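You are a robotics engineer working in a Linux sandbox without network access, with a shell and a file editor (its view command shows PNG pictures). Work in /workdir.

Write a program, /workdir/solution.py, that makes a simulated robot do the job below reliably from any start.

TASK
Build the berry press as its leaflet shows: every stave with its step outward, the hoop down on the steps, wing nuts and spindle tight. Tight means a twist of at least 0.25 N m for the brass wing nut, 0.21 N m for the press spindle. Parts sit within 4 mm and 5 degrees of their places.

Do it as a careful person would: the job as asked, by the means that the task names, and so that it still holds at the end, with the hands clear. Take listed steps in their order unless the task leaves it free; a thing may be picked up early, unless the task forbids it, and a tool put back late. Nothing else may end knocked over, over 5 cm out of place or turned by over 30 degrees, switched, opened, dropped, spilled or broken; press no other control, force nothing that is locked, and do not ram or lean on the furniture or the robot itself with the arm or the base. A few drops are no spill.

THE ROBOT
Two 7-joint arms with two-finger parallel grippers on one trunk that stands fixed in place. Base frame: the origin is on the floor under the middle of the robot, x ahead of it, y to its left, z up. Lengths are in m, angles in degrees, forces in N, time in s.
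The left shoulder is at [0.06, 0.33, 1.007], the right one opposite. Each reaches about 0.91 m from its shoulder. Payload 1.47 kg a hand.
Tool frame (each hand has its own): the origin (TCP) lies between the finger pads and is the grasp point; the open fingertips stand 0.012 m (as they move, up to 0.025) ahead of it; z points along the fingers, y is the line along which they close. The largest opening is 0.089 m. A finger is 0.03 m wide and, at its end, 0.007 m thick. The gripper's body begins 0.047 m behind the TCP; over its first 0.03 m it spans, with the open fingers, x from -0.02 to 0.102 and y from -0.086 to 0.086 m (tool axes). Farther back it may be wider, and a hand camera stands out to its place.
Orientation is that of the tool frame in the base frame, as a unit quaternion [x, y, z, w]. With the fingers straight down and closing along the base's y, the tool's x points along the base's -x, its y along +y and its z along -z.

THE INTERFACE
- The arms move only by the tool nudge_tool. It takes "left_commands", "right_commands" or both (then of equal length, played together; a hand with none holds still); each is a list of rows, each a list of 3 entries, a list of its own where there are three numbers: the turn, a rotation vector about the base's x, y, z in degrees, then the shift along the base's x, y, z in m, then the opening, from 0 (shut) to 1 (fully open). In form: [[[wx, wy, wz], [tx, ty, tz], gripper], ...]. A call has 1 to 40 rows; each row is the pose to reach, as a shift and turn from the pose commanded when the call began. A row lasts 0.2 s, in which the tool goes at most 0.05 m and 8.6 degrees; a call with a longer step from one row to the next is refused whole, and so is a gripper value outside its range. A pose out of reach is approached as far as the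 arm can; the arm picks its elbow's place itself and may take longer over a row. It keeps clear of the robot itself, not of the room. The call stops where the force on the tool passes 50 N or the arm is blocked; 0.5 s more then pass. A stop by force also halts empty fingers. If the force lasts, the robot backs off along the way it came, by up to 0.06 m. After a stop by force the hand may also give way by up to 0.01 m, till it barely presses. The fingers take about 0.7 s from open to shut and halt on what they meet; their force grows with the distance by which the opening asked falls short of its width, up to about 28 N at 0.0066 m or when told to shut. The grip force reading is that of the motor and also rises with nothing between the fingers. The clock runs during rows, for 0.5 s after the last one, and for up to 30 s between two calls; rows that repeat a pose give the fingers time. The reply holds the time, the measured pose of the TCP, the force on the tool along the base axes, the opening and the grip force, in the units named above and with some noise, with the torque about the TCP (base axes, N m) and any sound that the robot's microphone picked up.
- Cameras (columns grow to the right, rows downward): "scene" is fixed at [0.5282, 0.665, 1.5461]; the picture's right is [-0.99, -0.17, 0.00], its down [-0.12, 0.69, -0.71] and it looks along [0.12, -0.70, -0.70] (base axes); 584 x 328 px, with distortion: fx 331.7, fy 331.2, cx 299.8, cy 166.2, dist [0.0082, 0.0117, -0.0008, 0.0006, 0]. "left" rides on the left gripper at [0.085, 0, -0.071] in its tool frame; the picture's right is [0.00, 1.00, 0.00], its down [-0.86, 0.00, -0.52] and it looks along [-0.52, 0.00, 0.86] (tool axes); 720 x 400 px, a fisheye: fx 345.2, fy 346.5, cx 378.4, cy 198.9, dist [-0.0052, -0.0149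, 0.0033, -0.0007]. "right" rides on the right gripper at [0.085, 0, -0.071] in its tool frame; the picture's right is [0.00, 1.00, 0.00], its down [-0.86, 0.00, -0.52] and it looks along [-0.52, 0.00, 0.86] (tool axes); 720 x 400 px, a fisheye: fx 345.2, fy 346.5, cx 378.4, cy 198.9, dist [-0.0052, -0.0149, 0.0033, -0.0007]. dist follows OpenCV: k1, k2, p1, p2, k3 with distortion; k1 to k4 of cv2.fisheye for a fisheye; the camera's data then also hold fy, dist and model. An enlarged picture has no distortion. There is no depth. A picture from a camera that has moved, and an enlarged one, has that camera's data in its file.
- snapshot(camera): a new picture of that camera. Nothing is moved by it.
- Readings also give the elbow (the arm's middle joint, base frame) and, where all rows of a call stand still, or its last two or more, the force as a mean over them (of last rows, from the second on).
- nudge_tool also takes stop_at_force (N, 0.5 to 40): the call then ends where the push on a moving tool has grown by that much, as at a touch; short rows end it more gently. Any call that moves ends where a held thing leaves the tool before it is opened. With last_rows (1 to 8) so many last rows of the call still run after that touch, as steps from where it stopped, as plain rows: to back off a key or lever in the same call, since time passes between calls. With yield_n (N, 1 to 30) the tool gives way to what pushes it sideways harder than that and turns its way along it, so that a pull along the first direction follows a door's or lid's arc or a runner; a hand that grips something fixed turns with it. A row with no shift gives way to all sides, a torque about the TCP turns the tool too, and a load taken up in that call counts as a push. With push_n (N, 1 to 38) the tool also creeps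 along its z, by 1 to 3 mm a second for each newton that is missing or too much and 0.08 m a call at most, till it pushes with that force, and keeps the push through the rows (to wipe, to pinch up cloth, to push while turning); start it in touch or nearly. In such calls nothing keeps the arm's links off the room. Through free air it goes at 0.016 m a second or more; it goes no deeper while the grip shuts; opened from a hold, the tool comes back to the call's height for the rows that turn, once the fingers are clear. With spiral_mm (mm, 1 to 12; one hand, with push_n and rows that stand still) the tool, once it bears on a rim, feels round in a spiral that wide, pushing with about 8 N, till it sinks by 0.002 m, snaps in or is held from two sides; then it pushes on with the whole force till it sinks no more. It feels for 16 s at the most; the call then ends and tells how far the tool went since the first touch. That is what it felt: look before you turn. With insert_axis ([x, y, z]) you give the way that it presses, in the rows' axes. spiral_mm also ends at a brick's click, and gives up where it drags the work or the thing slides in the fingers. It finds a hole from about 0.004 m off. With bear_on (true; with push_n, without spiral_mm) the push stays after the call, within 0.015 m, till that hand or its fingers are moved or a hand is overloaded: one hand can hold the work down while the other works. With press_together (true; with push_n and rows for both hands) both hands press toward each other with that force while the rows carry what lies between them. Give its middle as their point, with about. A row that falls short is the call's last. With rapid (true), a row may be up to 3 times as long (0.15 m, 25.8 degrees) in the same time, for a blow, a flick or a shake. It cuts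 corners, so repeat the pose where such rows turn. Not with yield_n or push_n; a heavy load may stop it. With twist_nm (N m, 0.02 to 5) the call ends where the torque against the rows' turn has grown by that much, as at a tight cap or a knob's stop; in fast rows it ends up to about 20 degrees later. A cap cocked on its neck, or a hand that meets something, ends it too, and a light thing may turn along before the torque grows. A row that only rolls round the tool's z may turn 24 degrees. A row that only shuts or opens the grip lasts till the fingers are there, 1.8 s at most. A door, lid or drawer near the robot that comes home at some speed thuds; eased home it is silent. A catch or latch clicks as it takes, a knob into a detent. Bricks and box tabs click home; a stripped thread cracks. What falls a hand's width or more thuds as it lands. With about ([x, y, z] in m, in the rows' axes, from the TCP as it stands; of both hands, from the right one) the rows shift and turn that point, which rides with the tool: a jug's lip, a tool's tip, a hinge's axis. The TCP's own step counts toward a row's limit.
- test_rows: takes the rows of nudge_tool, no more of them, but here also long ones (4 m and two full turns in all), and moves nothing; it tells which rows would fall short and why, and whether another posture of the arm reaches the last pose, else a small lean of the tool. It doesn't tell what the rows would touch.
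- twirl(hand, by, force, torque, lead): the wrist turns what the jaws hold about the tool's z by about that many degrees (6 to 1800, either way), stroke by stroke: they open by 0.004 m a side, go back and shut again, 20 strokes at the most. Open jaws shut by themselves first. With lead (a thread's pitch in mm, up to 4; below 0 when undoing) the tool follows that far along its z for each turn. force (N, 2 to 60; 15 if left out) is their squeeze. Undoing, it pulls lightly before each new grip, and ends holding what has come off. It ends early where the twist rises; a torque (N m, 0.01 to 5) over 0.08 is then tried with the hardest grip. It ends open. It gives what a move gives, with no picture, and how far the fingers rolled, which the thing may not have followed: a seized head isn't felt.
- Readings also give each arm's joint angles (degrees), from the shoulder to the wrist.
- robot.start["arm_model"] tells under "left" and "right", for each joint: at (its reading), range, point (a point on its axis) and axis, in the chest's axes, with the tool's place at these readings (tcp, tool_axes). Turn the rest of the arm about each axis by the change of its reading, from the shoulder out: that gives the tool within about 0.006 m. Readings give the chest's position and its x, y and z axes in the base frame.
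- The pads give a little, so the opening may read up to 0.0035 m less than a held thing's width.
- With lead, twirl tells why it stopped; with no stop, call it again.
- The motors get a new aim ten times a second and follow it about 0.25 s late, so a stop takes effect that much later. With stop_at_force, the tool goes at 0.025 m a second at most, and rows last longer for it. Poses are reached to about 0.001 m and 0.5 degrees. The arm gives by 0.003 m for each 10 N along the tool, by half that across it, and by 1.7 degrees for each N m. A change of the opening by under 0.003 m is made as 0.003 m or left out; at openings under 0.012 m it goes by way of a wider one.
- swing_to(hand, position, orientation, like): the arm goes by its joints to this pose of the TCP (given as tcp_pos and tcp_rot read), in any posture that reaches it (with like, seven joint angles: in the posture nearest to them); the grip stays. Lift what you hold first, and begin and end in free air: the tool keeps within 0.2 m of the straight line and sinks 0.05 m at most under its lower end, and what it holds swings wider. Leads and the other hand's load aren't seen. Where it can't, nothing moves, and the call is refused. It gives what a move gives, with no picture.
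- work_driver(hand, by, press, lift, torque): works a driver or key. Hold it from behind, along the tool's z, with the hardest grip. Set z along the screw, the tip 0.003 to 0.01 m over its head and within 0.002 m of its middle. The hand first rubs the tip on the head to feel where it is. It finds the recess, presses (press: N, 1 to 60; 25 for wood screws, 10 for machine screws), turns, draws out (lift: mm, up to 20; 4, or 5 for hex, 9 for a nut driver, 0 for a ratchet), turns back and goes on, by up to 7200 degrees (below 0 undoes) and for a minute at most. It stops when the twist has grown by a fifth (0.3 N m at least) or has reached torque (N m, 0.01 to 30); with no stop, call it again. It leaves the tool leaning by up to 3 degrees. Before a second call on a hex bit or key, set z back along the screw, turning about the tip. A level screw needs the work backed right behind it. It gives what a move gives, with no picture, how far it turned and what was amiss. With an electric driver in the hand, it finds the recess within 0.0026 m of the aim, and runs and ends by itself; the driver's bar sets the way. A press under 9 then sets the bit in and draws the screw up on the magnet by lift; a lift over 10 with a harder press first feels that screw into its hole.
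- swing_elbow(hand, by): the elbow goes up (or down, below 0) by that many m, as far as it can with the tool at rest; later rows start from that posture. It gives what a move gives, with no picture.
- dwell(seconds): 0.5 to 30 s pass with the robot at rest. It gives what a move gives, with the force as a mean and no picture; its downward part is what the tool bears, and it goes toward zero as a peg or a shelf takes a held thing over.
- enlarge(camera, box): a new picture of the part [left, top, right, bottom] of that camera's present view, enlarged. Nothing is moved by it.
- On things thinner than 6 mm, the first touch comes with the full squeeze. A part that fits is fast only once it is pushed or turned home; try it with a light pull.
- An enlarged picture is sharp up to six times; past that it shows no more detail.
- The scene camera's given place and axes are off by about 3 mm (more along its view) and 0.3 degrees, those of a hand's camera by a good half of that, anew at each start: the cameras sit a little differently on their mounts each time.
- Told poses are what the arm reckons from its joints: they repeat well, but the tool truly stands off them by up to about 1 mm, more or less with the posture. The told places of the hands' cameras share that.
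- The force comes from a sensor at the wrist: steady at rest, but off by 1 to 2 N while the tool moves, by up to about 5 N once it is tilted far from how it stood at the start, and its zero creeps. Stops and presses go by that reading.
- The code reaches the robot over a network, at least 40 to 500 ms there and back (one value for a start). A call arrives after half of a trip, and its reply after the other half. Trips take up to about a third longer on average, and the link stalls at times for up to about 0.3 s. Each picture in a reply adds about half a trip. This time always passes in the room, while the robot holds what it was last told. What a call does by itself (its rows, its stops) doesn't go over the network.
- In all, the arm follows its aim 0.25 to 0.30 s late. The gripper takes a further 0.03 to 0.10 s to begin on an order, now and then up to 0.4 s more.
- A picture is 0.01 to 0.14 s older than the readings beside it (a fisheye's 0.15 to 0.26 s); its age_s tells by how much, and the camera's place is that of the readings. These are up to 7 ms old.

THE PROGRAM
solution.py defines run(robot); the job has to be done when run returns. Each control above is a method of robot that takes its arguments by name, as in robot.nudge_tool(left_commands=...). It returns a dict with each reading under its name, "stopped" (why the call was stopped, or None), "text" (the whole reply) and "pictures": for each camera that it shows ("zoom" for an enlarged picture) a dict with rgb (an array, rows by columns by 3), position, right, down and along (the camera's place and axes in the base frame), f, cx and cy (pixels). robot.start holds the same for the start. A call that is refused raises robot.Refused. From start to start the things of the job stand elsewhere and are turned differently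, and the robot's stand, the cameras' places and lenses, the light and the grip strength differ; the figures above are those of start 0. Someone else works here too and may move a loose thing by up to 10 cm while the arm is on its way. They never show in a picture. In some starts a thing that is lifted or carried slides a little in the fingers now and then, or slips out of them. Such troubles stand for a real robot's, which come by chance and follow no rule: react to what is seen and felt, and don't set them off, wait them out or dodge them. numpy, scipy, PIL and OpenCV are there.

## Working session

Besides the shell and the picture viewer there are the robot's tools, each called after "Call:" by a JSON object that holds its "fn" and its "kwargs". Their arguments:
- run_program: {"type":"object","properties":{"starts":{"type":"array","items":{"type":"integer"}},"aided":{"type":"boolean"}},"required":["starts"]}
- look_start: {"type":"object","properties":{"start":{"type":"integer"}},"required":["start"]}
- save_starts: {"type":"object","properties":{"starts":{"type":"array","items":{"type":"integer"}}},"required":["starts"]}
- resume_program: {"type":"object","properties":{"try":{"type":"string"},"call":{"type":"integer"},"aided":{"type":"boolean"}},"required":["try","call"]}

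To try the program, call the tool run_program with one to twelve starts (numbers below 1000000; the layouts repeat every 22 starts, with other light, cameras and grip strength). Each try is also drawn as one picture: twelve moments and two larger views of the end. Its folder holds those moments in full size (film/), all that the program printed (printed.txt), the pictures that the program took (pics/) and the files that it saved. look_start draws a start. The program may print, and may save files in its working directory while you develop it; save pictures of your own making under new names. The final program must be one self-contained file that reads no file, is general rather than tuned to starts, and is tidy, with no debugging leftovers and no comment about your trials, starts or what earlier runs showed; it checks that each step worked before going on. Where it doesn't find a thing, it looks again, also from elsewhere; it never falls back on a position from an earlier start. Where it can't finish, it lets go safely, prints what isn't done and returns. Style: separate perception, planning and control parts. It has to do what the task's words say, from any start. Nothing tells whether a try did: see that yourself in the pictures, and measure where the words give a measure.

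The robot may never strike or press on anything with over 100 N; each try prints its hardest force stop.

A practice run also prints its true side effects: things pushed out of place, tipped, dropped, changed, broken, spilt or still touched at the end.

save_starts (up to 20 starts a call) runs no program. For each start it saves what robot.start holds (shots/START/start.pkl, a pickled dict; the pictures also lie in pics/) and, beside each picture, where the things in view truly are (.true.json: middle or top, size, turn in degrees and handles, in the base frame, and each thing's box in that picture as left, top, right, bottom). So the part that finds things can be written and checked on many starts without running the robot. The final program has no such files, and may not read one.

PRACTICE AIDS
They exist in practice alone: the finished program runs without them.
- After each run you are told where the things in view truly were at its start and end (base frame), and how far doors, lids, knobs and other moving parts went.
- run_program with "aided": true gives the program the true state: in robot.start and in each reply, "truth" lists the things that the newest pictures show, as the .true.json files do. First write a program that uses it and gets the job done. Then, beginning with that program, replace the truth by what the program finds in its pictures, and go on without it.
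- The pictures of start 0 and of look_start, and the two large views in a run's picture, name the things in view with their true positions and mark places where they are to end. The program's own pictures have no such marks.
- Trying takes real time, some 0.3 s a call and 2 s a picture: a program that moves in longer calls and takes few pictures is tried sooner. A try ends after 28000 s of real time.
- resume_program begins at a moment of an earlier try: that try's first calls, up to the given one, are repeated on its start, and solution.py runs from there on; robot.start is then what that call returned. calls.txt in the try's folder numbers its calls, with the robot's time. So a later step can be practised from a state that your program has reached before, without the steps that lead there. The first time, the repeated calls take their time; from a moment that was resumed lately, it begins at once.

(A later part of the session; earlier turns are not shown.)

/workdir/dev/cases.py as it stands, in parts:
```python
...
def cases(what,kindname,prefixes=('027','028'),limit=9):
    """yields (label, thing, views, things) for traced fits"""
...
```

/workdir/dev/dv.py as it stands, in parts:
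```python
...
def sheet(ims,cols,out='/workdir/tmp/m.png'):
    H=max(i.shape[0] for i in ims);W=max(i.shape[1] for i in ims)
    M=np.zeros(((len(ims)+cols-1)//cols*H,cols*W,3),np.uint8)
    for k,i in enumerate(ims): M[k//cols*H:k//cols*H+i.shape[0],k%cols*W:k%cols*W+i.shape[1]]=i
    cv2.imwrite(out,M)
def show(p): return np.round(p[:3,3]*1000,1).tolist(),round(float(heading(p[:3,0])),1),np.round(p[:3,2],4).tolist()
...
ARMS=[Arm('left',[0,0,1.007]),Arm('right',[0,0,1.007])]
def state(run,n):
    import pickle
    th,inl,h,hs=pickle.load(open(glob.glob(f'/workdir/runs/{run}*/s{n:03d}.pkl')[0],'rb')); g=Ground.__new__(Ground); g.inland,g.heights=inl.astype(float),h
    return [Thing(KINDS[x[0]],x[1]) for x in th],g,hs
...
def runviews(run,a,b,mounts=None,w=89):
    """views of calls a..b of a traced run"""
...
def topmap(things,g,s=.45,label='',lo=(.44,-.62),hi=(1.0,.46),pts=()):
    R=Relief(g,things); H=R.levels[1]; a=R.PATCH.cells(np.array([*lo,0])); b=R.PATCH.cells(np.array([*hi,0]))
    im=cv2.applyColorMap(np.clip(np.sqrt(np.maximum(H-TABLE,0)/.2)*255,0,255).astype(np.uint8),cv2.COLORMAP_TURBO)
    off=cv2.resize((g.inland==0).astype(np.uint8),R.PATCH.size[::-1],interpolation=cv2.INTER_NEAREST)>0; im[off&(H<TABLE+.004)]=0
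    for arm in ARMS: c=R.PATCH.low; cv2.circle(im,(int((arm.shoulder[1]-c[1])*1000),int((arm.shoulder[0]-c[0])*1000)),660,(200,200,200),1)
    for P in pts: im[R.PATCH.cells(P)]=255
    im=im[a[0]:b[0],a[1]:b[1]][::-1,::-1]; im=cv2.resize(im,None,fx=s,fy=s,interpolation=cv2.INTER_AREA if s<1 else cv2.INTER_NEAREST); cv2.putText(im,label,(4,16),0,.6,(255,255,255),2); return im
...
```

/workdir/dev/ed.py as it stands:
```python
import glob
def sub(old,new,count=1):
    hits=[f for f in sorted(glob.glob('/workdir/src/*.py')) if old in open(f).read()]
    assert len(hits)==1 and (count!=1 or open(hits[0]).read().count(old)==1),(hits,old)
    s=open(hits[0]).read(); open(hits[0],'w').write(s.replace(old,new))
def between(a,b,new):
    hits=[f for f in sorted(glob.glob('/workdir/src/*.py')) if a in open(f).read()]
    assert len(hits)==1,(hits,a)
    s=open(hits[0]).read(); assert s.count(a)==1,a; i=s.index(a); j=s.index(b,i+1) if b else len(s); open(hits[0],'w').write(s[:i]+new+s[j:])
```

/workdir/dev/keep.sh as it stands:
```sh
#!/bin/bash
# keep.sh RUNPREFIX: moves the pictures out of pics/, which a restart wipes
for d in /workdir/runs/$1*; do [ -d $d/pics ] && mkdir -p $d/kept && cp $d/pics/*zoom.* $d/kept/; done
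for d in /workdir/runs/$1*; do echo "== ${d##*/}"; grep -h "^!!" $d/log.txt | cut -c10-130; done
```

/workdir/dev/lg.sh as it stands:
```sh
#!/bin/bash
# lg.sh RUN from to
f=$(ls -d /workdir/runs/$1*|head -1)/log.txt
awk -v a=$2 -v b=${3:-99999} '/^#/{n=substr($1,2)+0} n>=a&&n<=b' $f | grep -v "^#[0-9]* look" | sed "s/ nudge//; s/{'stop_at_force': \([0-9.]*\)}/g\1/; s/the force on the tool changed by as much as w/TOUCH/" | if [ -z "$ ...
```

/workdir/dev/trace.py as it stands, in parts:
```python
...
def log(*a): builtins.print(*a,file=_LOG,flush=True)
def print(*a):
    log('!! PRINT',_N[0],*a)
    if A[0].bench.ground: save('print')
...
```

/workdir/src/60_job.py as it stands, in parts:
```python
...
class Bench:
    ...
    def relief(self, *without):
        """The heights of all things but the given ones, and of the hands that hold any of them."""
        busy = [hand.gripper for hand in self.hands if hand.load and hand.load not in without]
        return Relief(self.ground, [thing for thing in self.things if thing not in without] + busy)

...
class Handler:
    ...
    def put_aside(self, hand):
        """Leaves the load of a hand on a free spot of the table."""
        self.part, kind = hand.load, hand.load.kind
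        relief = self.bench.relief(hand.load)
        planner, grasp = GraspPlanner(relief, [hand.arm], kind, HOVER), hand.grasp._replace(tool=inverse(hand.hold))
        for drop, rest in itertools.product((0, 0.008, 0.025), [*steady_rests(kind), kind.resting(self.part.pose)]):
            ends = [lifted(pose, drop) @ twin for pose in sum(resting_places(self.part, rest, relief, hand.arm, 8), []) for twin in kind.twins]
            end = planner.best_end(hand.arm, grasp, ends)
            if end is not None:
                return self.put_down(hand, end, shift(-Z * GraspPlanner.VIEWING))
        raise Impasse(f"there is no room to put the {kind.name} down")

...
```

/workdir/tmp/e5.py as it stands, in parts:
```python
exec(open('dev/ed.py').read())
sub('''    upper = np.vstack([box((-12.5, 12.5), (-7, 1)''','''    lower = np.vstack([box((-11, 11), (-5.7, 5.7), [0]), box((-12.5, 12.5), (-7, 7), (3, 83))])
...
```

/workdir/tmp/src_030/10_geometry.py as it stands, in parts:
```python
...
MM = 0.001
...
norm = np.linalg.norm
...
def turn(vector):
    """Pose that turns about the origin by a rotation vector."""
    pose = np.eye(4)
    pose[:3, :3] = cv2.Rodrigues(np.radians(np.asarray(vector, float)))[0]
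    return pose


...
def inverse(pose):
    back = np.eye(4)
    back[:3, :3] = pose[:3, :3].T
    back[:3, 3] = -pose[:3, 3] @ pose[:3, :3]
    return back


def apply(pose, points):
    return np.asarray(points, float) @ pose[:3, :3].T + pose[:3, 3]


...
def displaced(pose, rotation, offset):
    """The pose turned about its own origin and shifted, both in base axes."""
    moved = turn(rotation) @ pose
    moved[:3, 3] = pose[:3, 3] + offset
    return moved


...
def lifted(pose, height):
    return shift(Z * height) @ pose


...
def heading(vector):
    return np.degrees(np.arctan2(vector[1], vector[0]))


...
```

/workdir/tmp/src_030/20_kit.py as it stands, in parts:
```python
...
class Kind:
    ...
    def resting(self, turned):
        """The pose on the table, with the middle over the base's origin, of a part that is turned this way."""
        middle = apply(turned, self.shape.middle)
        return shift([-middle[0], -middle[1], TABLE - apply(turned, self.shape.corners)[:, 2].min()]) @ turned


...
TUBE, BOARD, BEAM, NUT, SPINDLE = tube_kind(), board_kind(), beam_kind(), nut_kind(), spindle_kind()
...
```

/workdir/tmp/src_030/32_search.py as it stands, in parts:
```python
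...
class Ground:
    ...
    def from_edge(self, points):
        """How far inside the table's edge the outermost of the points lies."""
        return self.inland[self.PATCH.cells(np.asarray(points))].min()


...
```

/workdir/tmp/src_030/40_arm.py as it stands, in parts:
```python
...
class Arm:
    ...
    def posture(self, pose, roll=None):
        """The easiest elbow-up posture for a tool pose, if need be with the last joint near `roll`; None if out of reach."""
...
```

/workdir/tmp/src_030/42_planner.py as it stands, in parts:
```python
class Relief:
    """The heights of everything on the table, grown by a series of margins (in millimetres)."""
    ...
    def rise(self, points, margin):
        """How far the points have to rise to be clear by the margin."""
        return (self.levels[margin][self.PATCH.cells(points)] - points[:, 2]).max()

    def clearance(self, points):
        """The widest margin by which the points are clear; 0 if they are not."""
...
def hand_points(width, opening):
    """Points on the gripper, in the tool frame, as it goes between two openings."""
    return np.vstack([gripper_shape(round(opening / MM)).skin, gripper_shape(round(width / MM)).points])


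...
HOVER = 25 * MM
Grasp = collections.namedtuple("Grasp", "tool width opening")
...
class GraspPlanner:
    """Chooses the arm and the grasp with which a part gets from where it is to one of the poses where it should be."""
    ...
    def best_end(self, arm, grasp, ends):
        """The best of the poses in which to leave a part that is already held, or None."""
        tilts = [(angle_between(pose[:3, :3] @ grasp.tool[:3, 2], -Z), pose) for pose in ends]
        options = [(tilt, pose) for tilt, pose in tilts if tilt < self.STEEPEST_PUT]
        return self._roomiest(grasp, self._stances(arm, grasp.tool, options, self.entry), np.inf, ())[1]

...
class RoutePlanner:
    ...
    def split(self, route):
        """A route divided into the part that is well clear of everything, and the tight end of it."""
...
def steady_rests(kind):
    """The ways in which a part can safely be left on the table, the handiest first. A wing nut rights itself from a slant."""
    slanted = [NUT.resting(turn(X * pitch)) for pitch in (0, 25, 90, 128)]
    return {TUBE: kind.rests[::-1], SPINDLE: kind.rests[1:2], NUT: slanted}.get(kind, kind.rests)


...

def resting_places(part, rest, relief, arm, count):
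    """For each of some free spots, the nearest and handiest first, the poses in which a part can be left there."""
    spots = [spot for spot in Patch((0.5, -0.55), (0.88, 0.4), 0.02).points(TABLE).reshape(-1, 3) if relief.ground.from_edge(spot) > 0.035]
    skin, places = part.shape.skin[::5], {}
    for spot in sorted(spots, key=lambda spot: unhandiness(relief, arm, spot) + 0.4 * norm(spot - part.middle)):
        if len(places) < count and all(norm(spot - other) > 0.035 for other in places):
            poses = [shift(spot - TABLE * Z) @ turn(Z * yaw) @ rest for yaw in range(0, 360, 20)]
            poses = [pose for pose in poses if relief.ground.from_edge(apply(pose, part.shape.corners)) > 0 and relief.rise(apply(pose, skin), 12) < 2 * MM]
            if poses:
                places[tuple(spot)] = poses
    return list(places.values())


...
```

Call:
{"fn": "run_program", "kwargs": {"starts": [133,134,137,138,140,141,144,145,146], "aided": true}}

```text
start 133: the program ran to its end; ended at 1366 s after 559 calls; force stops 0; side effects: none; picture: runs/030_start133/film.png
truly, at the start (base frame, m): berry press pan middle [0.768, -0.016, 0.825], turned -91.0 degrees; oak stave middle [0.575, 0.337, 0.8], turned 0.0 degrees; oak stave middle [0.575, 0.289, 0.8], turned 0.0 degrees; oak stave middle [0.575, 0.241, 0.8], turned 0.0 degrees; oak stave middle [0.631, 0.337, 0.8], turned 0.0 degrees; oak stave middle [0.631, 0.289, 0.8], turned 0.0 degrees; oak stave middle [0.631, 0.241, 0.8], turned 0.0 degrees; oak stave middle [0.543, -0.179, 0.8], turned -179.0 degrees; oak stave middle [0.544, -0.227, 0.8], turned -179.0 degrees; oak stave middle [0.544, -0.275, 0.8], turned -179.0 degrees; oak stave middle [0.599, -0.178, 0.8],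 turned -179.0 degrees; oak stave middle [0.6, -0.226, 0.8], turned -179.0 degrees; oak stave middle [0.6, -0.274, 0.8], turned -179.0 degrees; steel hoop middle [0.777, 0.239, 0.748], turned -109.0 degrees; round pressing plate middle [0.725, -0.229, 0.766], turned 177.0 degrees; oak cross beam middle [0.591, 0.036, 0.754], turned -81.0 degrees
truly, at the end (base frame, m): berry press pan middle [0.594, -0.048, 0.825], turned -56.0 degrees; oak stave middle [0.668, -0.021, 0.808], turned -71.0 degrees; oak stave middle [0.55, 0.003, 0.808], turned 49.0 degrees; oak stave middle [0.616, 0.025, 0.808], turned -12.0 degrees; oak stave middle [0.534, -0.029, 0.808], turned 78.0 degrees; oak stave middle [0.58, 0.022, 0.808], turned 19.0 degrees; oak stave middle [0.648, 0.009, 0.808], turned -41.0 degrees; oak stave middle [0.67, -0.057, 0.808], turned -101.0 degrees; oak stave middle [0.624, -0.109, 0.808], turned -161.0 degrees; oak stave middle [0.556, -0.095, 0.808], turned 139.0 degrees; oak stave middle [0.536, -0.065, 0.808], turned 109.0 degrees; oak stave middle [0.654, -0.089, 0.808], turned -131.0 degrees; oak stave middle [0.588, -0.111, 0.808], turned 168.0 degrees; steel hoop middle [0.602, -0.043, 0.847], turned -136.0 degrees; round pressing plate middle [0.603, -0.043, 0.782], turned -170.0 degrees; oak cross beam middle [0.602, -0.043, 0.884], turned -57.0 degrees

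start 134: the program ran to its end; ended at 2118 s after 786 calls; force stops 0; side effects: press screw on the floor; picture: runs/030_start134/film.png
truly, at the start (base frame, m): berry press pan middle [0.736, 0.065, 0.825], turned -89.0 degrees; oak stave middle [0.591, 0.374, 0.8], turned -11.0 degrees; oak stave middle [0.581, 0.327, 0.8], turned -11.0 degrees; oak stave middle [0.572, 0.28, 0.8], turned -11.0 degrees; oak stave middle [0.646, 0.363, 0.8], turned -11.0 degrees; oak stave middle [0.636, 0.316, 0.8], turned -11.0 degrees; oak stave middle [0.627, 0.269, 0.8], turned -11.0 degrees; oak stave middle [0.562, -0.137, 0.8], turned -180.0 degrees; oak stave middle [0.562, -0.185, 0.8], turned -180.0 degrees; oak stave middle [0.562, -0.233, 0.8], turned -180.0 degrees; oak stave middle [0.618, -0.137, 0.8], turned -180.0 degrees; oak stave middle [0.618, -0.185, 0.8], turned -180.0 degrees; oak stave middle [0.618, -0.233, 0.8], turned -180.0 degrees; steel hoop middle [0.784, 0.323, 0.748], turned 77.0 degrees; round pressing plate middle [0.768, -0.144, 0.766], turned -93.0 degrees; oak cross beam middle [0.557, 0.086, 0.754], turned -76.0 degrees
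truly, at the end (base frame, m): berry press pan middle [0.593, 0.038, 0.825], turned -61.0 degrees; oak stave middle [0.669, 0.059, 0.808], turned -76.0 degrees; oak stave middle [0.553, 0.092, 0.808], turned 44.0 degrees; oak stave middle [0.621, 0.109, 0.808], turned -16.0 degrees; oak stave middle [0.535, 0.062, 0.808], turned 74.0 degrees; oak stave middle [0.585, 0.11, 0.808], turned 14.0 degrees; oak stave middle [0.652, 0.091, 0.808], turned -46.0 degrees; oak stave middle [0.668, 0.023, 0.808], turned -106.0 degrees; oak stave middle [0.618, -0.025, 0.808], turned -166.0 degrees; oak stave middle [0.551, -0.005, 0.808], turned 134.0 degrees; oak stave middle [0.534, 0.026, 0.808], turned 104.0 degrees; oak stave middle [0.649, -0.007, 0.808], turned -136.0 degrees; oak stave middle [0.582, -0.024, 0.808], turned 164.0 degrees; steel hoop middle [0.601, 0.042, 0.847], turned 74.0 degrees; round pressing plate middle [0.602, 0.043, 0.782], turned 25.0 degrees; oak cross beam middle [0.601, 0.043, 0.884], turned -62.0 degrees

start 137: the program ran to its end; ended at 1473 s after 594 calls; force stops 0; side effects: none; picture: runs/030_start137/film.png
truly, at the start (base frame, m): berry press pan middle [0.709, 0.095, 0.825], turned -94.0 degrees; oak stave middle [0.54, 0.413, 0.8], turned 9.0 degrees; oak stave middle [0.547, 0.366, 0.8], turned 9.0 degrees; oak stave middle [0.555, 0.318, 0.8], turned 9.0 degrees; oak stave middle [0.595, 0.422, 0.8], turned 9.0 degrees; oak stave middle [0.603, 0.375, 0.8], turned 9.0 degrees; oak stave middle [0.61, 0.327, 0.8], turned 9.0 degrees; oak stave middle [0.56, -0.081, 0.8], turned -180.0 degrees; oak stave middle [0.56, -0.129, 0.8], turned -180.0 degrees; oak stave middle [0.56, -0.177, 0.8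], turned -180.0 degrees; oak stave middle [0.616, -0.081, 0.8], turned -180.0 degrees; oak stave middle [0.616, -0.129, 0.8], turned -180.0 degrees; oak stave middle [0.616, -0.177, 0.8], turned -180.0 degrees; steel hoop middle [0.808, 0.369, 0.748], turned 34.0 degrees; round pressing plate middle [0.775, -0.135, 0.766], turned -123.0 degrees; oak cross beam middle [0.529, 0.115, 0.754], turned -89.0 degrees
truly, at the end (base frame, m): berry press pan middle [0.596, 0.042, 0.825], turned -64.0 degrees; oak stave middle [0.539, 0.069, 0.808], turned 71.0 degrees; oak stave middle [0.591, 0.114, 0.808], turned 11.0 degrees; oak stave middle [0.656, 0.091, 0.808], turned -49.0 degrees; oak stave middle [0.672, 0.059, 0.808], turned -79.0 degrees; oak stave middle [0.559, 0.098, 0.808], turned 41.0 degrees; oak stave middle [0.627, 0.111, 0.808], turned -19.0 degrees; oak stave middle [0.67, 0.023, 0.808], turned -109.0 degrees; oak stave middle [0.618, -0.022, 0.808], turned -169.0 degrees; oak stave middle [0.552, 0.0, 0.808], turned 131.0 degrees; oak stave middle [0.536, 0.033, 0.808], turned 101.0 degrees; oak stave middle [0.649, -0.006, 0.808], turned -139.0 degrees; oak stave middle [0.582, -0.019, 0.808], turned 161.0 degrees; steel hoop middle [0.603, 0.046, 0.847], turned -33.0 degrees; round pressing plate middle [0.605, 0.047, 0.782], turned -123.0 degrees; oak cross beam middle [0.605, 0.046, 0.884], turned -64.0 degrees

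start 138: the program ran to its end; ended at 1193 s after 537 calls; force stops 0; side effects: none; picture: runs/030_start138/film.png
truly, at the start (base frame, m): berry press pan middle [0.73, 0.1, 0.825], turned -90.0 degrees; oak stave middle [0.572, 0.427, 0.8], turned -3.0 degrees; oak stave middle [0.569, 0.379, 0.8], turned -3.0 degrees; oak stave middle [0.567, 0.331, 0.8], turned -3.0 degrees; oak stave middle [0.628, 0.424, 0.8], turned -3.0 degrees; oak stave middle [0.625, 0.376, 0.8], turned -3.0 degrees; oak stave middle [0.623, 0.328, 0.8], turned -3.0 degrees; oak stave middle [0.56, -0.079, 0.8], turned 178.0 degrees; oak stave middle [0.559, -0.127, 0.8], turned 178.0 degrees; oak stave middle [0.557, -0.175, 0.8], turned 178.0 degrees; oak stave middle [0.616, -0.081, 0.8], turned 178.0 degrees; oak stave middle [0.615, -0.129, 0.8], turned 178.0 degrees; oak stave middle [0.613, -0.177, 0.8], turned 178.0 degrees; steel hoop middle [0.808, 0.349, 0.748], turned 115.0 degrees; round pressing plate middle [0.761, -0.131, 0.766], turned -129.0 degrees; oak cross beam middle [0.572, 0.089, 0.754], turned -94.0 degrees
truly, at the end (base frame, m): berry press pan middle [0.597, 0.057, 0.825], turned -58.0 degrees; oak stave middle [0.672, 0.082, 0.808], turned -73.0 degrees; oak stave middle [0.555, 0.109, 0.808], turned 47.0 degrees; oak stave middle [0.621, 0.129, 0.808], turned -13.0 degrees; oak stave middle [0.538, 0.077, 0.808], turned 77.0 degrees; oak stave middle [0.585, 0.128, 0.808], turned 17.0 degrees; oak stave middle [0.653, 0.112, 0.808], turned -43.0 degrees; oak stave middle [0.673, 0.046, 0.808], turned -103.0 degrees; oak stave middle [0.626, -0.005, 0.808], turned -163.0 degrees; oak stave middle [0.558, 0.011, 0.808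], turned 137.0 degrees; oak stave middle [0.539, 0.041, 0.808], turned 107.0 degrees; oak stave middle [0.656, 0.014, 0.808], turned -133.0 degrees; oak stave middle [0.59, -0.006, 0.808], turned 166.0 degrees; steel hoop middle [0.606, 0.061, 0.847], turned 117.0 degrees; round pressing plate middle [0.606, 0.062, 0.782], turned -101.0 degrees; oak cross beam middle [0.606, 0.061, 0.884], turned -58.0 degrees

start 140: the program ran to its end; ended at 1221 s after 521 calls; force stops 0; side effects: none; picture: runs/030_start140/film.png
truly, at the start (base frame, m): berry press pan middle [0.737, 0.1, 0.825], turned -97.0 degrees; oak stave middle [0.55, 0.377, 0.8], turned 5.0 degrees; oak stave middle [0.554, 0.329, 0.8], turned 5.0 degrees; oak stave middle [0.558, 0.281, 0.8], turned 5.0 degrees; oak stave middle [0.606, 0.382, 0.8], turned 5.0 degrees; oak stave middle [0.61, 0.334, 0.8], turned 5.0 degrees; oak stave middle [0.614, 0.286, 0.8], turned 5.0 degrees; oak stave middle [0.545, -0.077, 0.8], turned 178.0 degrees; oak stave middle [0.543, -0.125, 0.8], turned 178.0 degrees; oak stave middle [0.541, -0.173, 0.8], turned 178.0 degrees; oak stave middle [0.6, -0.079, 0.8], turned 178.0 degrees; oak stave middle [0.599, -0.127, 0.8], turned 178.0 degrees; oak stave middle [0.597, -0.175, 0.8], turned 178.0 degrees; steel hoop middle [0.754, 0.349, 0.748], turned 166.0 degrees; round pressing plate middle [0.721, -0.141, 0.766], turned 20.0 degrees; oak cross beam middle [0.557, 0.091, 0.754], turned -79.0 degrees
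truly, at the end (base frame, m): berry press pan middle [0.602, 0.048, 0.825], turned -59.0 degrees; oak stave middle [0.676, 0.071, 0.808], turned -74.0 degrees; oak stave middle [0.56, 0.101, 0.808], turned 46.0 degrees; oak stave middle [0.627, 0.12, 0.808], turned -14.0 degrees; oak stave middle [0.543, 0.07, 0.808], turned 76.0 degrees; oak stave middle [0.591, 0.119, 0.808], turned 16.0 degrees; oak stave middle [0.658, 0.102, 0.808], turned -44.0 degrees; oak stave middle [0.677, 0.036, 0.808], turned -104.0 degrees; oak stave middle [0.629, -0.014, 0.808], turned -165.0 degrees; oak stave middle [0.561, 0.003, 0.808], turned 136.0 degrees; oak stave middle [0.543, 0.034, 0.808], turned 106.0 degrees; oak stave middle [0.659, 0.005, 0.808], turned -134.0 degrees; oak stave middle [0.592, -0.014, 0.808], turned 166.0 degrees; steel hoop middle [0.611, 0.054, 0.847], turned 113.0 degrees; round pressing plate middle [0.61, 0.054, 0.782], turned 106.0 degrees; oak cross beam middle [0.61, 0.052, 0.884], turned -59.0 degrees

start 141: the program ran to its end; ended at 133 s after 48 calls; force stops 0; side effects: press beam is still touched; picture: runs/030_start141/film.png
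truly, at the start (base frame, m): berry press pan middle [0.705, 0.022, 0.825], turned -89.0 degrees; oak stave middle [0.548, 0.296, 0.8], turned -2.0 degrees; oak stave middle [0.546, 0.248, 0.8], turned -2.0 degrees; oak stave middle [0.545, 0.2, 0.8], turned -2.0 degrees; oak stave middle [0.604, 0.294, 0.8], turned -2.0 degrees; oak stave middle [0.602, 0.246, 0.8], turned -2.0 degrees; oak stave middle [0.601, 0.198, 0.8], turned -2.0 degrees; oak stave middle [0.565, -0.188, 0.8], turned -172.0 degrees; oak stave middle [0.572, -0.236, 0.8], turned -172.0 degrees; oak stave middle [0.578, -0.283, 0.8], turned -172.0 degrees; oak stave middle [0.621, -0.18, 0.8], turned -172.0 degrees; oak stave middle [0.627, -0.228, 0.8], turned -172.0 degrees; oak stave middle [0.634, -0.275, 0.8], turned -172.0 degrees; steel hoop middle [0.727, 0.28, 0.748], turned 2.0 degrees; round pressing plate middle [0.772, -0.196, 0.766], turned -92.0 degrees; oak cross beam middle [0.542, 0.018, 0.754], turned -89.0 degrees
truly, at the end (base frame, m): berry press pan middle [0.595, 0.012, 0.825], turned -59.0 degrees; oak stave middle [0.548, 0.296, 0.8], turned -2.0 degrees; oak stave middle [0.546, 0.248, 0.8], turned -2.0 degrees; oak stave middle [0.545, 0.2, 0.8], turned -2.0 degrees; oak stave middle [0.604, 0.294, 0.8], turned -2.0 degrees; oak stave middle [0.602, 0.246, 0.8], turned -2.0 degrees; oak stave middle [0.601, 0.198, 0.8], turned -2.0 degrees; oak stave middle [0.565, -0.188, 0.8], turned -172.0 degrees; oak stave middle [0.572, -0.236, 0.8], turned -172.0 degrees; oak stave middle [0.578, -0.283, 0.8], turned -172.0 degrees; oak stave middle [0.621, -0.18, 0.8], turned -172.0 degrees; oak stave middle [0.627, -0.228, 0.8], turned -172.0 degrees; oak stave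 middle [0.634, -0.275, 0.8], turned -172.0 degrees; steel hoop middle [0.727, 0.28, 0.748], turned 2.0 degrees; round pressing plate middle [0.772, -0.196, 0.766], turned -92.0 degrees; oak cross beam middle [0.507, 0.413, 1.049], turned 13.0 degrees

start 144: the program ran to its end; ended at 1363 s after 534 calls; force stops 0; side effects: none; picture: runs/030_start144/film.png
truly, at the start (base frame, m): berry press pan middle [0.754, 0.064, 0.825], turned -91.0 degrees; oak stave middle [0.556, 0.331, 0.8], turned 0.0 degrees; oak stave middle [0.556, 0.283, 0.8], turned 0.0 degrees; oak stave middle [0.557, 0.235, 0.8], turned 0.0 degrees; oak stave middle [0.612, 0.331, 0.8], turned 0.0 degrees; oak stave middle [0.612, 0.283, 0.8], turned 0.0 degrees; oak stave middle [0.613, 0.235, 0.8], turned 0.0 degrees; oak stave middle [0.548, -0.124, 0.8], turned -174.0 degrees; oak stave middle [0.553, -0.172, 0.8], turned -174.0 degrees; oak stave middle [0.558, -0.219, 0.8], turned -174.0 degrees; oak stave middle [0.604, -0.118, 0.8], turned -174.0 degrees; oak stave middle [0.609, -0.166, 0.8], turned -174.0 degrees; oak stave middle [0.614, -0.214, 0.8], turned -174.0 degrees; steel hoop middle [0.782, 0.32, 0.748], turned -97.0 degrees; round pressing plate middle [0.787, -0.192, 0.766], turned -39.0 degrees; oak cross beam middle [0.566, 0.067, 0.754], turned -96.0 degrees
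truly, at the end (base frame, m): berry press pan middle [0.595, 0.04, 0.825], turned -60.0 degrees; oak stave middle [0.671, 0.062, 0.808], turned -75.0 degrees; oak stave middle [0.554, 0.093, 0.808], turned 45.0 degrees; oak stave middle [0.622, 0.111, 0.808], turned -15.0 degrees; oak stave middle [0.537, 0.062, 0.808], turned 75.0 degrees; oak stave middle [0.586, 0.111, 0.808], turned 15.0 degrees; oak stave middle [0.653, 0.094, 0.808], turned -45.0 degrees; oak stave middle [0.67, 0.027, 0.808], turned -105.0 degrees; oak stave middle [0.622, -0.022, 0.808], turned -165.0 degrees; oak stave middle [0.555, -0.004, 0.808], turned 135.0 degrees; oak stave middle [0.537, 0.027, 0.808], turned 105.0 degrees; oak stave middle [0.652, -0.004, 0.808], turned -135.0 degrees; oak stave middle [0.586, -0.022, 0.808], turned 165.0 degrees; steel hoop middle [0.602, 0.045, 0.847], turned -165.0 degrees; round pressing plate middle [0.604, 0.045, 0.782], turned 0.0 degrees; oak cross beam middle [0.604, 0.045, 0.884], turned -60.0 degrees

start 145: the program ran to its end; ended at 1688 s after 686 calls; force stops 0; side effects: none; picture: runs/030_start145/film.png
truly, at the start (base frame, m): berry press pan middle [0.766, 0.088, 0.825], turned -89.0 degrees; oak stave middle [0.574, 0.384, 0.8], turned -15.0 degrees; oak stave middle [0.561, 0.338, 0.8], turned -15.0 degrees; oak stave middle [0.549, 0.291, 0.8], turned -15.0 degrees; oak stave middle [0.628, 0.369, 0.8], turned -15.0 degrees; oak stave middle [0.615, 0.323, 0.8], turned -15.0 degrees; oak stave middle [0.603, 0.276, 0.8], turned -15.0 degrees; oak stave middle [0.561, -0.114, 0.8], turned -179.0 degrees; oak stave middle [0.561, -0.162, 0.8], turned -179.0 degrees; oak stave middle [0.562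, -0.21, 0.8], turned -179.0 degrees; oak stave middle [0.617, -0.113, 0.8], turned -179.0 degrees; oak stave middle [0.617, -0.161, 0.8], turned -179.0 degrees; oak stave middle [0.618, -0.209, 0.8], turned -179.0 degrees; steel hoop middle [0.757, 0.366, 0.748], turned 95.0 degrees; round pressing plate middle [0.751, -0.152, 0.766], turned 12.0 degrees; oak cross beam middle [0.607, 0.083, 0.754], turned -87.0 degrees
truly, at the end (base frame, m): berry press pan middle [0.602, 0.027, 0.825], turned -63.0 degrees; oak stave middle [0.678, 0.045, 0.808], turned -78.0 degrees; oak stave middle [0.564, 0.083, 0.808], turned 42.0 degrees; oak stave middle [0.632, 0.096, 0.808], turned -18.0 degrees; oak stave middle [0.544, 0.053, 0.808], turned 71.0 degrees; oak stave middle [0.596, 0.099, 0.808], turned 12.0 degrees; oak stave middle [0.662, 0.077, 0.808], turned -48.0 degrees; oak stave middle [0.676, 0.009, 0.808], turned -108.0 degrees; oak stave middle [0.624, -0.037, 0.808], turned -169.0 degrees; oak stave middle [0.559, -0.015, 0.808], turned 132.0 degrees; oak stave middle [0.542, 0.017, 0.808], turned 102.0 degrees; oak stave middle [0.656, -0.021, 0.808], turned -138.0 degrees; oak stave middle [0.588, -0.035, 0.808], turned 161.0 degrees; steel hoop middle [0.61, 0.03, 0.847], turned 92.0 degrees; round pressing plate middle [0.609, 0.031, 0.782], turned 131.0 degrees; oak cross beam middle [0.611, 0.031, 0.884], turned -63.0 degrees

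start 146: the program ran to its end; ended at 1229 s after 570 calls; force stops 0; side effects: none; picture: runs/030_start146/film.png
truly, at the start (base frame, m): berry press pan middle [0.73, 0.0, 0.825], turned -90.0 degrees; oak stave middle [0.571, 0.338, 0.8], turned 0.0 degrees; oak stave middle [0.571, 0.29, 0.8], turned 0.0 degrees; oak stave middle [0.57, 0.242, 0.8], turned 0.0 degrees; oak stave middle [0.627, 0.337, 0.8], turned 0.0 degrees; oak stave middle [0.627, 0.289, 0.8], turned 0.0 degrees; oak stave middle [0.626, 0.242, 0.8], turned 0.0 degrees; oak stave middle [0.586, -0.185, 0.8], turned -172.0 degrees; oak stave middle [0.593, -0.232, 0.8], turned -172.0 degrees; oak stave middle [0.599, -0.28, 0.8], turned -172.0 degrees; oak stave middle [0.642, -0.177, 0.8], turned -172.0 degrees; oak stave middle [0.648, -0.225, 0.8], turned -172.0 degrees; oak stave middle [0.655, -0.272, 0.8], turned -172.0 degrees; steel hoop middle [0.787, 0.247, 0.748], turned -154.0 degrees; round pressing plate middle [0.838, -0.252, 0.766], turned 175.0 degrees; oak cross beam middle [0.567, 0.03, 0.754], turned -86.0 degrees
truly, at the end (base frame, m): berry press pan middle [0.595, -0.005, 0.825], turned -67.0 degrees; oak stave middle [0.673, 0.008, 0.808], turned -82.0 degrees; oak stave middle [0.561, 0.053, 0.808], turned 38.0 degrees; oak stave middle [0.63, 0.063, 0.808], turned -22.0 degrees; oak stave middle [0.539, 0.024, 0.808], turned 68.0 degrees; oak stave middle [0.594, 0.067, 0.808], turned 8.0 degrees; oak stave middle [0.658, 0.041, 0.808], turned -52.0 degrees; oak stave middle [0.668, -0.027, 0.808], turned -112.0 degrees; oak stave middle [0.614, -0.07, 0.808], turned -172.0 degrees; oak stave middle [0.549, -0.044, 0.808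], turned 128.0 degrees; oak stave middle [0.535, -0.011, 0.808], turned 98.0 degrees; oak stave middle [0.647, -0.056, 0.808], turned -142.0 degrees; oak stave middle [0.578, -0.066, 0.808], turned 158.0 degrees; steel hoop middle [0.603, -0.002, 0.847], turned 157.0 degrees; round pressing plate middle [0.605, -0.002, 0.782], turned 160.0 degrees; oak cross beam middle [0.605, -0.002, 0.884], turned -67.0 degrees
```

```bash
cd /workdir && dev/keep.sh 030; dev/lg.sh 030_start141 20 48 | cut -c1-200
```

```text
== 030_start133
551 The berry press is built.
== 030_start134
486 Setback: the fingers did not come clear.
487 Setback: the hand was held up on its way.
502 Setback: the fingers did not get round the spindle.
528 Setback: the spindle is not where it was.
553 Setback: the spindle is not where it was.
579 Setback: the spindle is not where it was.
588 Setback: the spindle is not where it was.
615 Setback: the spindle is not where it was.
646 Setback: the spindle is not where it was.
677 Setback: the fingers did not get round the spindle.
705 Setback: the spindle is not where it was.
720 Setback: the fingers did not get round the spindle.
752 Setback: the fingers did not get round the spindle.
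785 Setback: the spindle needs another grasp.
785 Stopped, because the spindle needs another grasp. Not done: spindle.
== 030_start137
317 Setback: the plate slipped out of the fingers.
593 The berry press is built.
== 030_start138
536 The berry press is built.
== 030_start140
520 The berry press is built.
== 030_start141
47 Stopped, because there is no room to put the beam down. Not done: stave 1, stave 2, stave 3, stave 4, stave 5, stave 6
== 030_start144
533 The berry press is built.
== 030_start145
408 Setback: the wing nut slipped out of the fingers.
485 Setback: the spindle is not where it was.
493 Setback: the spindle is not where it was.
518 Setback: the spindle needs another grasp.
528 Setback: the fingers did not get round the spindle.
554 Setback: the spindle is not where it was.
580 Setback: the spindle is not where it was.
588 Setback: the spindle needs another grasp.
592 Setback: the spindle is not where it was.
631 Setback: the fingers did not get round the spindle.
665 Setback: the spindle is not where it was.
673 Setback: the spindle needs another grasp.
677 Setback: the spindle needs another grasp.
681 Setback: the spindle needs another grasp.
685 Setback: the spindle is not where it was.
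685 Stopped, because the spindle is not where it was. Not done: spindle.
== 030_start146
261 Setback: the hoop is not where it was.
272 Setback: the hoop slipped out of the fingers.
283 Setback: the hoop slipped out of the fingers.
568 The berry press is built.
#20 t29 r 9  (499.6 -419.9 1060.6 y-13.4 t38.3) F 0.5 -0.2 0.1 w88.8 j7 -40  
== SAVE 20 survey real 238 cpu 61
FOUND [('pan', '(713.8 22.3 739.5 y-89.2 t0.1)', 0.8), ('hoop', '(726.0 278.9 741.0 y-6.6 t0.0)', 0.74), ('plate', '(772.3 -195.7 740.1 y-4.5 t0.0)', 0.62), ('beam',
#21 t65 l 25  (541.0 18.2 826.3 y-89.0 t0.2) F 0.2 0.1 -0.1 w60.0 j7 -56  
    refit beam (542.4 18.3 740.0 y90.5 t0.1) moved 1.0 0.1 1.8 rot 0.1 -0.0 -0.4 score 0.97  TRUTH d 0.4 0.3 0.0 dyaw -0.5 tilt 0
#23 t66 l 2  (542.9 18.6 828.5 y-89.6 t0.2) F 0.2 -0.1 0.0 w46.0 j7 -56  
#24 t70 l 14 g7 (542.7 18.2 768.5 y-89.6 t0.2) F 0.2 0.1 0.1 w46.0 j7 -56  
#25 t71 l 2  (542.5 18.2 768.4 y-89.5 t0.2) F 0.2 -0.4 0.1 w32.0 j7 -56  
#26 t73 l 6  (542.7 18.4 809.1 y-89.6 t0.2) F 0.2 0.0 -1.8 w32.0 j7 -56  
#27 t78 l 22  (679.7 309.3 919.8 y-0.2 t0.2) F 0.5 0.1 -1.7 w32.0 j7 -5  
== SAVE 27 lift_beam  real 271 cpu 61
#28 t86 r 27  (690.4 88.2 848.7 y15.4 t15.0) F -0.3 -0.5 -0.2 w60.0 j7 34  
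    refit pan (714.2 22.2 739.5 y-89.3 t0.1) moved 0.4 -0.0 -0.0 rot -0.0 -0.0 -0.1 score 0.92  TRUTH d -0.4 0.2 -0.1 dyaw -0.3 tilt 0
#30 t88 r 2  (691.7 87.6 848.9 y15.4 t15.0) F -0.2 -0.6 0.2 w29.9 j7 34  
#31 t91 r 14 g7 (692.4 87.5 788.5 y15.4 t15.0) F -0.1 -0.3 0.2 w29.9 j7 35  
#32 t92 r 2  (692.1 88.3 788.5 y15.2 t15.1) F -0.3 0.6 0.4 w22.3 j7 35  
#33 t94 r 3  (688.1 86.8 788.6 y17.0 t15.7) F 9.5 5.2 0.1 w22.1 j7 35 e 4.2 0.3 0.0 
#34 t95 r 4  (678.1 83.6 788.1 y20.6 t15.0) F 11.4 4.6 0.1 w22.3 j7 32 e 2.0 -1.2 -0.3 
#35 t96 r 3  (669.6 80.9 788.0 y22.0 t15.0) F 12.7 2.7 0.1 w22.8 j7 32 e 1.2 -2.2 -0.4 
#36 t98 r 5  (655.1 78.2 789.0 y26.3 t15.4) F 14.0 0.7 0.2 w22.8 j7 30 e 2.2 -1.5 0.6 
#37 t100 r 9  (623.3 71.8 789.5 y34.5 t14.9) F 15.0 -0.5 0.0 w23.2 j7 25 e 1.3 -1.2 1.1 
#38 t104 r 13  (577.5 62.2 788.8 y45.1 t14.9) F 15.6 -1.6 0.0 w23.9 j7 18 e 1.8 -0.8 0.5 
#39 t106 r 9  (545.4 56.7 788.6 y52.1 t15.1) F 16.3 -1.3 0.0 w24.8 j7 13  
#40 t108 r 6 {'yield_n': 2} (545.7 56.9 788.4 y52.1 t14.3) F 1.2 -2.5 0.7 w24.8 j7 12  
#41 t109 r 2  (544.8 58.1 788.7 y52.5 t14.3) F 1.9 -1.9 0.4 w28.3 j7 12  
#42 t112 r 13 g10 (543.6 60.1 848.2 y52.6 t14.3) F 0.1 -0.1 -0.2 w28.3 j7 8 e -2.8 2.8 -0.2 SHORT J -4 39 49 102 -38 41 8 
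#43 t117 r 19  (481.0 70.7 1050.2 y-0.3 t43.1) F 0.0 -1.1 0.2 w88.8 j7 84  
#45 t120 r 10  (587.8 -58.4 1052.8 y0.0 t35.6) F 0.0 -1.1 0.3 w88.8 j7 53  
    TRACK pan * (603.1 16.8 739.7 y-58.4 t0.1) moved -0.4 0.4 0.7 like 0.90 TRUTH d -0.0 -0.1 0.3 dyaw 0.6 tilt 0
== SAVE 46 draw_pan_near  real 343 cpu 66
#47 t126 r 15  (499.6 -420.2 1060.4 y-13.6 t38.6) F 0.2 -0.4 0.0 w88.8 j7 -34  
!! PRINT 47 Stopped, because there is no room to put the beam down. Not done: stave 1, stave 2, stave 3, stave 4, stave 5, stave 6, stave 7, stave 8, stave 9, stave 
#48 t133 l 14  (500.3 419.4 1059.8 y12.8 t38.0) F 0.1 0.3 -1.5 w32.0 j7 -30  
```

```bash
cd /workdir && cat > tmp/t8.py <<'EOF'
exec(open('dev/cases.py').read())
th,g,hs=state('030_start141',47)
vs=runviews('030_start141',0,20)
ims=[topmap(th,g,.55,'141',lo=(.3,-.75),hi=(1.1,.65))]
sheet([cv2.resize(v.rgb[:,:,::-1],(220,220),interpolation=cv2.INTER_AREA) for v in vs],4); ims.append(cv2.imread('tmp/m.png'))
sheet(ims,2)
EOF
OMP_NUM_THREADS=1 python tmp/t8.py
```

```text
(no output)
```

View /workdir/tmp/m.png

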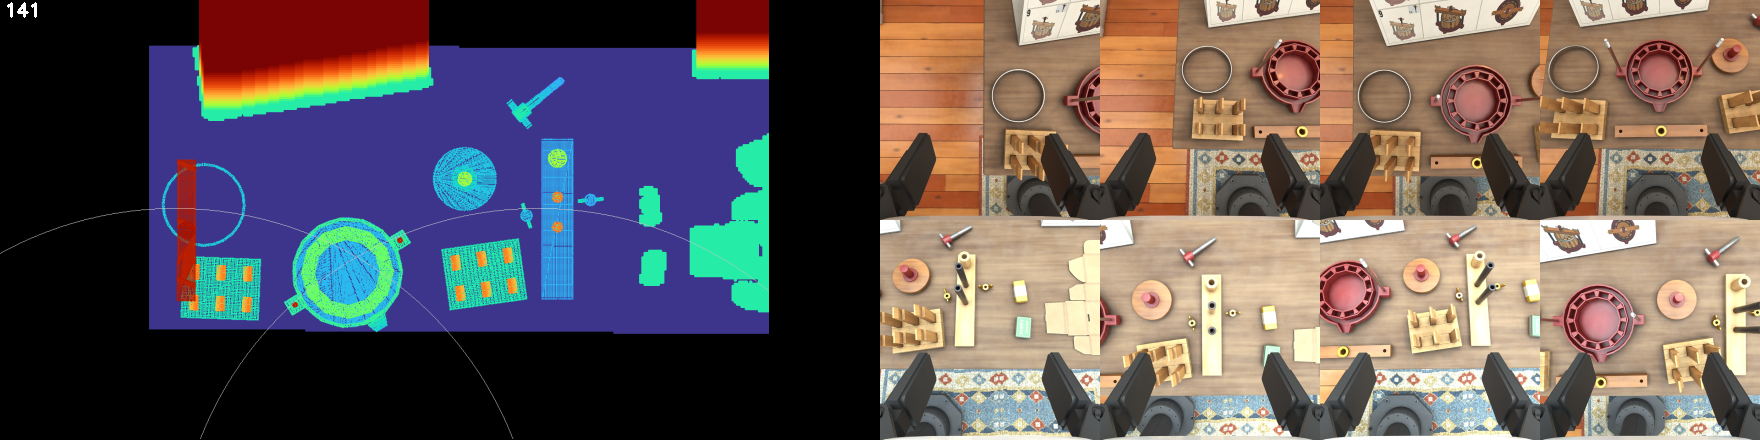

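```bash
cd /workdir && cat > tmp/t8.py <<'EOF'
exec(open('dev/cases.py').read())
th,g,hs=state('030_start141',47)
beam=th[hs[0][2]]; hold=hs[0][3]; R=Relief(g,[t for t in th if t is not beam]); arm=ARMS[0]
print(show(hold))
T=time.time()
for poses in resting_places(beam,BEAM.rests[0],R,arm,14):
    print(poses[0][:2,3].round(2),[(round(heading(p[:3,0])),bool(arm.posture(p@inverse(hold))),bool(arm.posture(lifted(p,HOVER)@inverse(hold))),R.clearance(apply(p@inverse(hold),hand_points(.032,.046)))) for p in poses])
print(time.time()-T)
EOF
OMP_NUM_THREADS=1 python tmp/t8.py; for r in 028_start119; do grep -B8 "SAVE.*lay_beam" runs/$r/log.txt | cut -c1-150; done; grep -h -B12 "SAVE.*lay_beam" runs/0{27,28,30}*/log.txt | grep "held beam" | cut -c1-60
```

```text
([-0.1, -0.0, 28.4], 180.0, [0.0017, 0.0001, -1.0])
[0.76 0.13] [(160, False, False, 20), (-20, False, False, 20)]
[0.74 0.09] [(140, False, False, 20), (-40, False, False, 12)]
[0.82 0.19] [(80, False, False, 12), (-100, False, False, 12)]
[0.78 0.09] [(140, False, False, 20), (-40, False, False, 20)]
[0.82 0.15] [(80, False, False, 20), (-100, False, False, 20)]
[0.82 0.23] [(60, False, False, 0), (-120, False, False, 0)]
[0.76 0.05] [(80, False, False, 20), (100, False, False, 20), (120, False, False, 20), (-100, False, False, 20), (-80, False, False, 20), (-60, False, False, 20)]
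[0.82 0.11] [(80, False, False, 20), (-100, False, False, 20)]
[0.8  0.05] [(60, False, False, 20), (80, False, False, 20), (100, False, False, 20), (120, False, False, 20), (140, False, False, 20), (-120, False, False, 20), (-100, False, False, 20), (-80, False, False, 20), (-60, False, False, 20), (-40, False, False, 20)]
[0.76 0.01] [(80, False, False, 20), (100, False, False, 20), (120, False, False, 20), (-100, False, False, 20), (-80, False, False, 20), (-60, False, False, 20)]
[ 0.76 -0.03] [(60, False, False, 20), (-120, False, False, 20)]
[0.8  0.01] [(60, False, False, 20), (80, False, False, 20), (100, False, False, 20), (120, False, False, 20), (-120, False, False, 20), (-100, False, False, 20), (-80, False, False, 20), (-60, False, False, 20)]
[0.84 0.07] [(100, False, False, 20), (-80, False, False, 20)]
[ 0.76 -0.07] [(40, False, False, 20), (-140, False, False, 20)]
0.3152952194213867
#47 t123 nudge r 13  (499.4 -420.4 1059.8 y-13.2 t38.2) F 0.2 0.3 0.3 M -0.05 0.04 -0.01 w88.9 j7 -33  
#48 t127 nudge l 13  (660.6 110.4 793.6 y-0.2 t0.4) F 0.2 -0.1 -1.3 M 0.01 0.03 -0.01 w31.8 j7 14  
#49 look l [178, 0, 578, 400]
    held beam (659.9 110.2 765.2 y179.7 t0.5) moved -0.2 -0.2 0.2 rot 0.0 0.2 -0.1 score 0.96  TRUTH d 1.0 0.2 0.2 dyaw -0.3 tilt 0
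#50 t128 nudge l 2  (660.7 110.3 794.0 y-0.2 t0.4) F 0.2 -0.2 -1.3 M 0.03 0.02 -0.01 w31.8 j7 14  
#51 t130 nudge l 11 {'stop_at_force': 4} (661.1 109.8 768.3 y-0.3 t0.3) F 0.7 -0.2 0.1 M 0.03 0.01 -0.02 w31.8 j7 14  the force on the tool changed by
#52 t131 nudge l 2  (661.0 109.8 768.3 y-0.3 t0.3) F 0.3 0.0 0.3 M 0.01 0.06 0.00 w45.5 j7 14  
#53 t135 nudge l 13 {'stop_at_force': 10} (660.6 110.0 828.3 y-0.2 t0.3) F 0.2 0.0 0.1 M 0.00 0.03 0.00 w45.5 j7 15  
== SAVE 53 lay_beam_aside  real 319 cpu 56
    held beam (680.7 69.8 766.0 y-179.9 t0.3) moved -0.2 0.0
    held beam (679.5 209.7 764.5 y179.7 t0.0) moved -0.1 0.3
    held beam (679.5 110.1 765.1 y179.5 t0.2) moved -0.1 0.1
    held beam (659.4 130.2 763.7 y160.0 t0.7) moved -0.1 -0.
    held beam (659.7 130.3 765.2 y159.9 t0.2) moved -0.1 -0.
    held beam (599.9 130.1 760.5 y140.5 t0.4) moved 0.1 0.1 
    held beam (679.7 190.3 764.7 y-179.9 t0.7) moved 0.0 -0.
    held beam (719.8 189.9 764.4 y179.9 t0.6) moved -0.0 0.2
    held beam (639.3 209.7 764.3 y160.0 t0.4) moved -0.0 0.1
    held beam (599.7 130.0 764.5 y140.1 t0.1) moved -0.1 -0.
    held beam (699.8 189.4 764.7 y179.7 t0.6) moved -0.2 -0.
    held beam (659.5 209.5 764.1 y159.9 t0.1) moved -0.2 0.1
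    held beam (659.6 230.2 764.3 y-179.9 t0.1) moved -0.2 -0
    held beam (659.1 230.2 764.8 y179.6 t0.2) moved -0.2 0.0
    held beam (659.9 231.0 764.8 y179.5 t0.4) moved -0.2 0.1
    held beam (679.9 209.4 765.3 y179.9 t0.2) moved -0.1 -0.
    held beam (659.9 110.2 765.2 y179.7 t0.5) moved -0.2 -0.
    held beam (659.3 109.9 765.1 y179.9 t0.3) moved -0.2 0.1
    held beam (640.5 149.1 765.4 y160.1 t0.3) moved 0.1 0.2 
    held beam (680.4 190.2 764.5 y179.8 t0.1) moved -0.1 0.3
    held beam (640.2 230.3 764.4 y-179.8 t0.5) moved -0.1 0.
    held beam (660.0 230.3 762.0 y179.8 t0.4) moved -0.1 -0.
    held beam (680.2 210.0 764.4 y179.5 t0.5) moved 0.0 0.3 
    held beam (739.9 170.1 764.6 y120.2 t0.5) moved 0.5 0.3 
    held beam (640.2 190.0 765.7 y160.0 t0.2) moved -0.1 -0.
    held beam (639.6 149.5 764.5 y160.3 t0.3) moved -0.1 0.2
```

```bash
cd /workdir && cat > tmp/e6.py <<'EOF'
exec(open('dev/ed.py').read())
sub('def resting_places(part, rest, relief, arm, count):','def resting_places(part, rest, relief, arm, count, margin=12):')
sub('all(norm(spot - other) > 0.035 for other in places)','all(norm(spot - other) > 3 * margin * MM for other in places)')
sub('''@ rest for yaw in range(0, 360, 20)]
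            poses = [pose for pose in poses if relief.ground.from_edge(apply(pose, part.shape.corners)) > 0 and relief.rise(apply(pose, skin), 12) < 2 * MM]''',
'''@ rest for yaw in range(0, 360, 20 if margin > 8 else 10)]
            poses = [pose for pose in poses if relief.ground.from_edge(apply(pose, part.shape.corners)) > 0 and relief.rise(apply(pose, skin), margin) < 2 * MM]''')
sub('''        for drop, rest in itertools.product((0, 0.008, 0.025), [*steady_rests(kind), kind.resting(self.part.pose)]):
            ends = [lifted(pose, drop) @ twin for pose in sum(resting_places(self.part, rest, relief, hand.arm, 8), []) for twin in kind.twins]
            end = planner.best_end(hand.arm, grasp, ends)
''','''        for drop, rest, margin in itertools.product((0, 0.008, 0.025), [*steady_rests(kind), kind.resting(self.part.pose)], (12, 5)):
            poses = sum(resting_places(self.part, rest, relief, hand.arm, 8, margin), [])
            end = planner.best_end(hand.arm, grasp, [lifted(pose, drop) @ twin for pose in poses for twin in kind.twins])
''')
sub('''A wing nut rights itself from a slant."""''','''Nuts and beams right themselves from a slant."""''')
sub('''NUT: slanted}.get(kind, kind.rests)''','''NUT: slanted, BEAM: [*BEAM.rests, BEAM.resting(turn(X * 22))]}.get(kind, kind.rests)''')
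EOF
python tmp/e6.py
cat > tmp/t8.py <<'EOF'
exec(open('dev/cases.py').read())
rng=np.random.default_rng(0); done=set()
for d in sorted(glob.glob('runs/030*')+glob.glob('runs/02[3578]*'),reverse=True):
    L=int(d.split('start')[1])%22
    if L in done: continue
    done.add(L); n=int(re.search(r'SAVE (\d+) draw_pan',open(d+'/log.txt').read())[1])
    th,g,hs=state(d[5:],n)
    k=0 if hs[0][2] is not None else 1
    if hs[k][2] is None: print(L,'no load'); continue
    beam=th[hs[k][2]]; hold=hs[k][3]; arm=ARMS[k]; p0=th[0].pose; out=[]
    for r in range(6):
        th[0].pose=displaced(p0,Z*rng.normal(0,3),rng.normal(0,.015,3)*[.5,1,0]) if r else p0
        R=Relief(g,[t for t in th if t is not beam]); P=GraspPlanner(R,[arm],BEAM,HOVER); res='NONE'
        for (i,rest),m in itertools.product(enumerate(steady_rests(BEAM)),(12,5)):
            e=P.best_end(arm,Grasp(inverse(hold),.032,.046),[p@t for p in sum(resting_places(beam,rest,R,arm,8,m),[]) for t in BEAM.twins])
            if e is not None: res=(i,m); break
        out.append(res)
    print(L,k,out,flush=True)
EOF
OMP_NUM_THREADS=1 python tmp/t8.py
```

```text
14 0 [(0, 12), (0, 12), (0, 12), (0, 12), (0, 12), (0, 12)]
13 0 [(0, 12), (0, 12), (0, 12), (0, 12), (0, 12), (0, 12)]
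12 0 [(0, 12), (0, 12), (0, 12), (0, 12), (0, 12), (0, 12)]
9 0 [(0, 5), (0, 5), (0, 5), (0, 12), (0, 5), (0, 5)]
8 0 [(0, 12), (0, 12), (0, 12), (0, 12), (0, 12), (0, 12)]
6 0 [(0, 12), (0, 12), (0, 12), (0, 12), (0, 12), (0, 12)]
5 0 [(0, 12), (0, 12), (0, 12), (0, 12), (0, 12), (0, 12)]
2 0 [(0, 12), (0, 12), (0, 12), (0, 12), (0, 12), (0, 12)]
1 0 [(0, 12), (0, 12), (0, 12), (0, 12), (0, 12), (0, 12)]
10 0 [(0, 12), (0, 12), (0, 12), (0, 12), (0, 12), (0, 12)]
7 0 [(0, 12), (0, 12), (0, 12), (0, 12), (0, 12), (0, 12)]
4 0 [(0, 12), (0, 12), (0, 12), (0, 12), (0, 12), (0, 12)]
11 0 [(0, 12), (0, 12), (0, 12), (0, 12), (0, 12), (0, 12)]
3 0 [(0, 12), (0, 12), (0, 12), (0, 12), (0, 12), (0, 12)]
0 0 [(0, 12), (0, 12), (0, 12), (0, 12), (0, 12), (0, 12)]
15 0 [(0, 12), (0, 12), (0, 12), (0, 12), (0, 12), (0, 12)]
20 0 [(0, 12), (0, 12), (0, 12), (0, 12), (0, 12), (0, 12)]
16 0 [(0, 12), (0, 12), (0, 12), (0, 12), (0, 12), (0, 12)]
21 0 [(0, 12), (0, 12), (0, 12), (0, 12), (0, 12), (0, 12)]
19 0 [(0, 12), (0, 12), (0, 12), (0, 12), (0, 12), (0, 12)]
18 0 [(0, 12), (0, 12), (0, 12), (0, 12), (0, 12), (0, 12)]
17 0 [(0, 12), (0, 12), (0, 12), (0, 12), (0, 12), (0, 12)]
```

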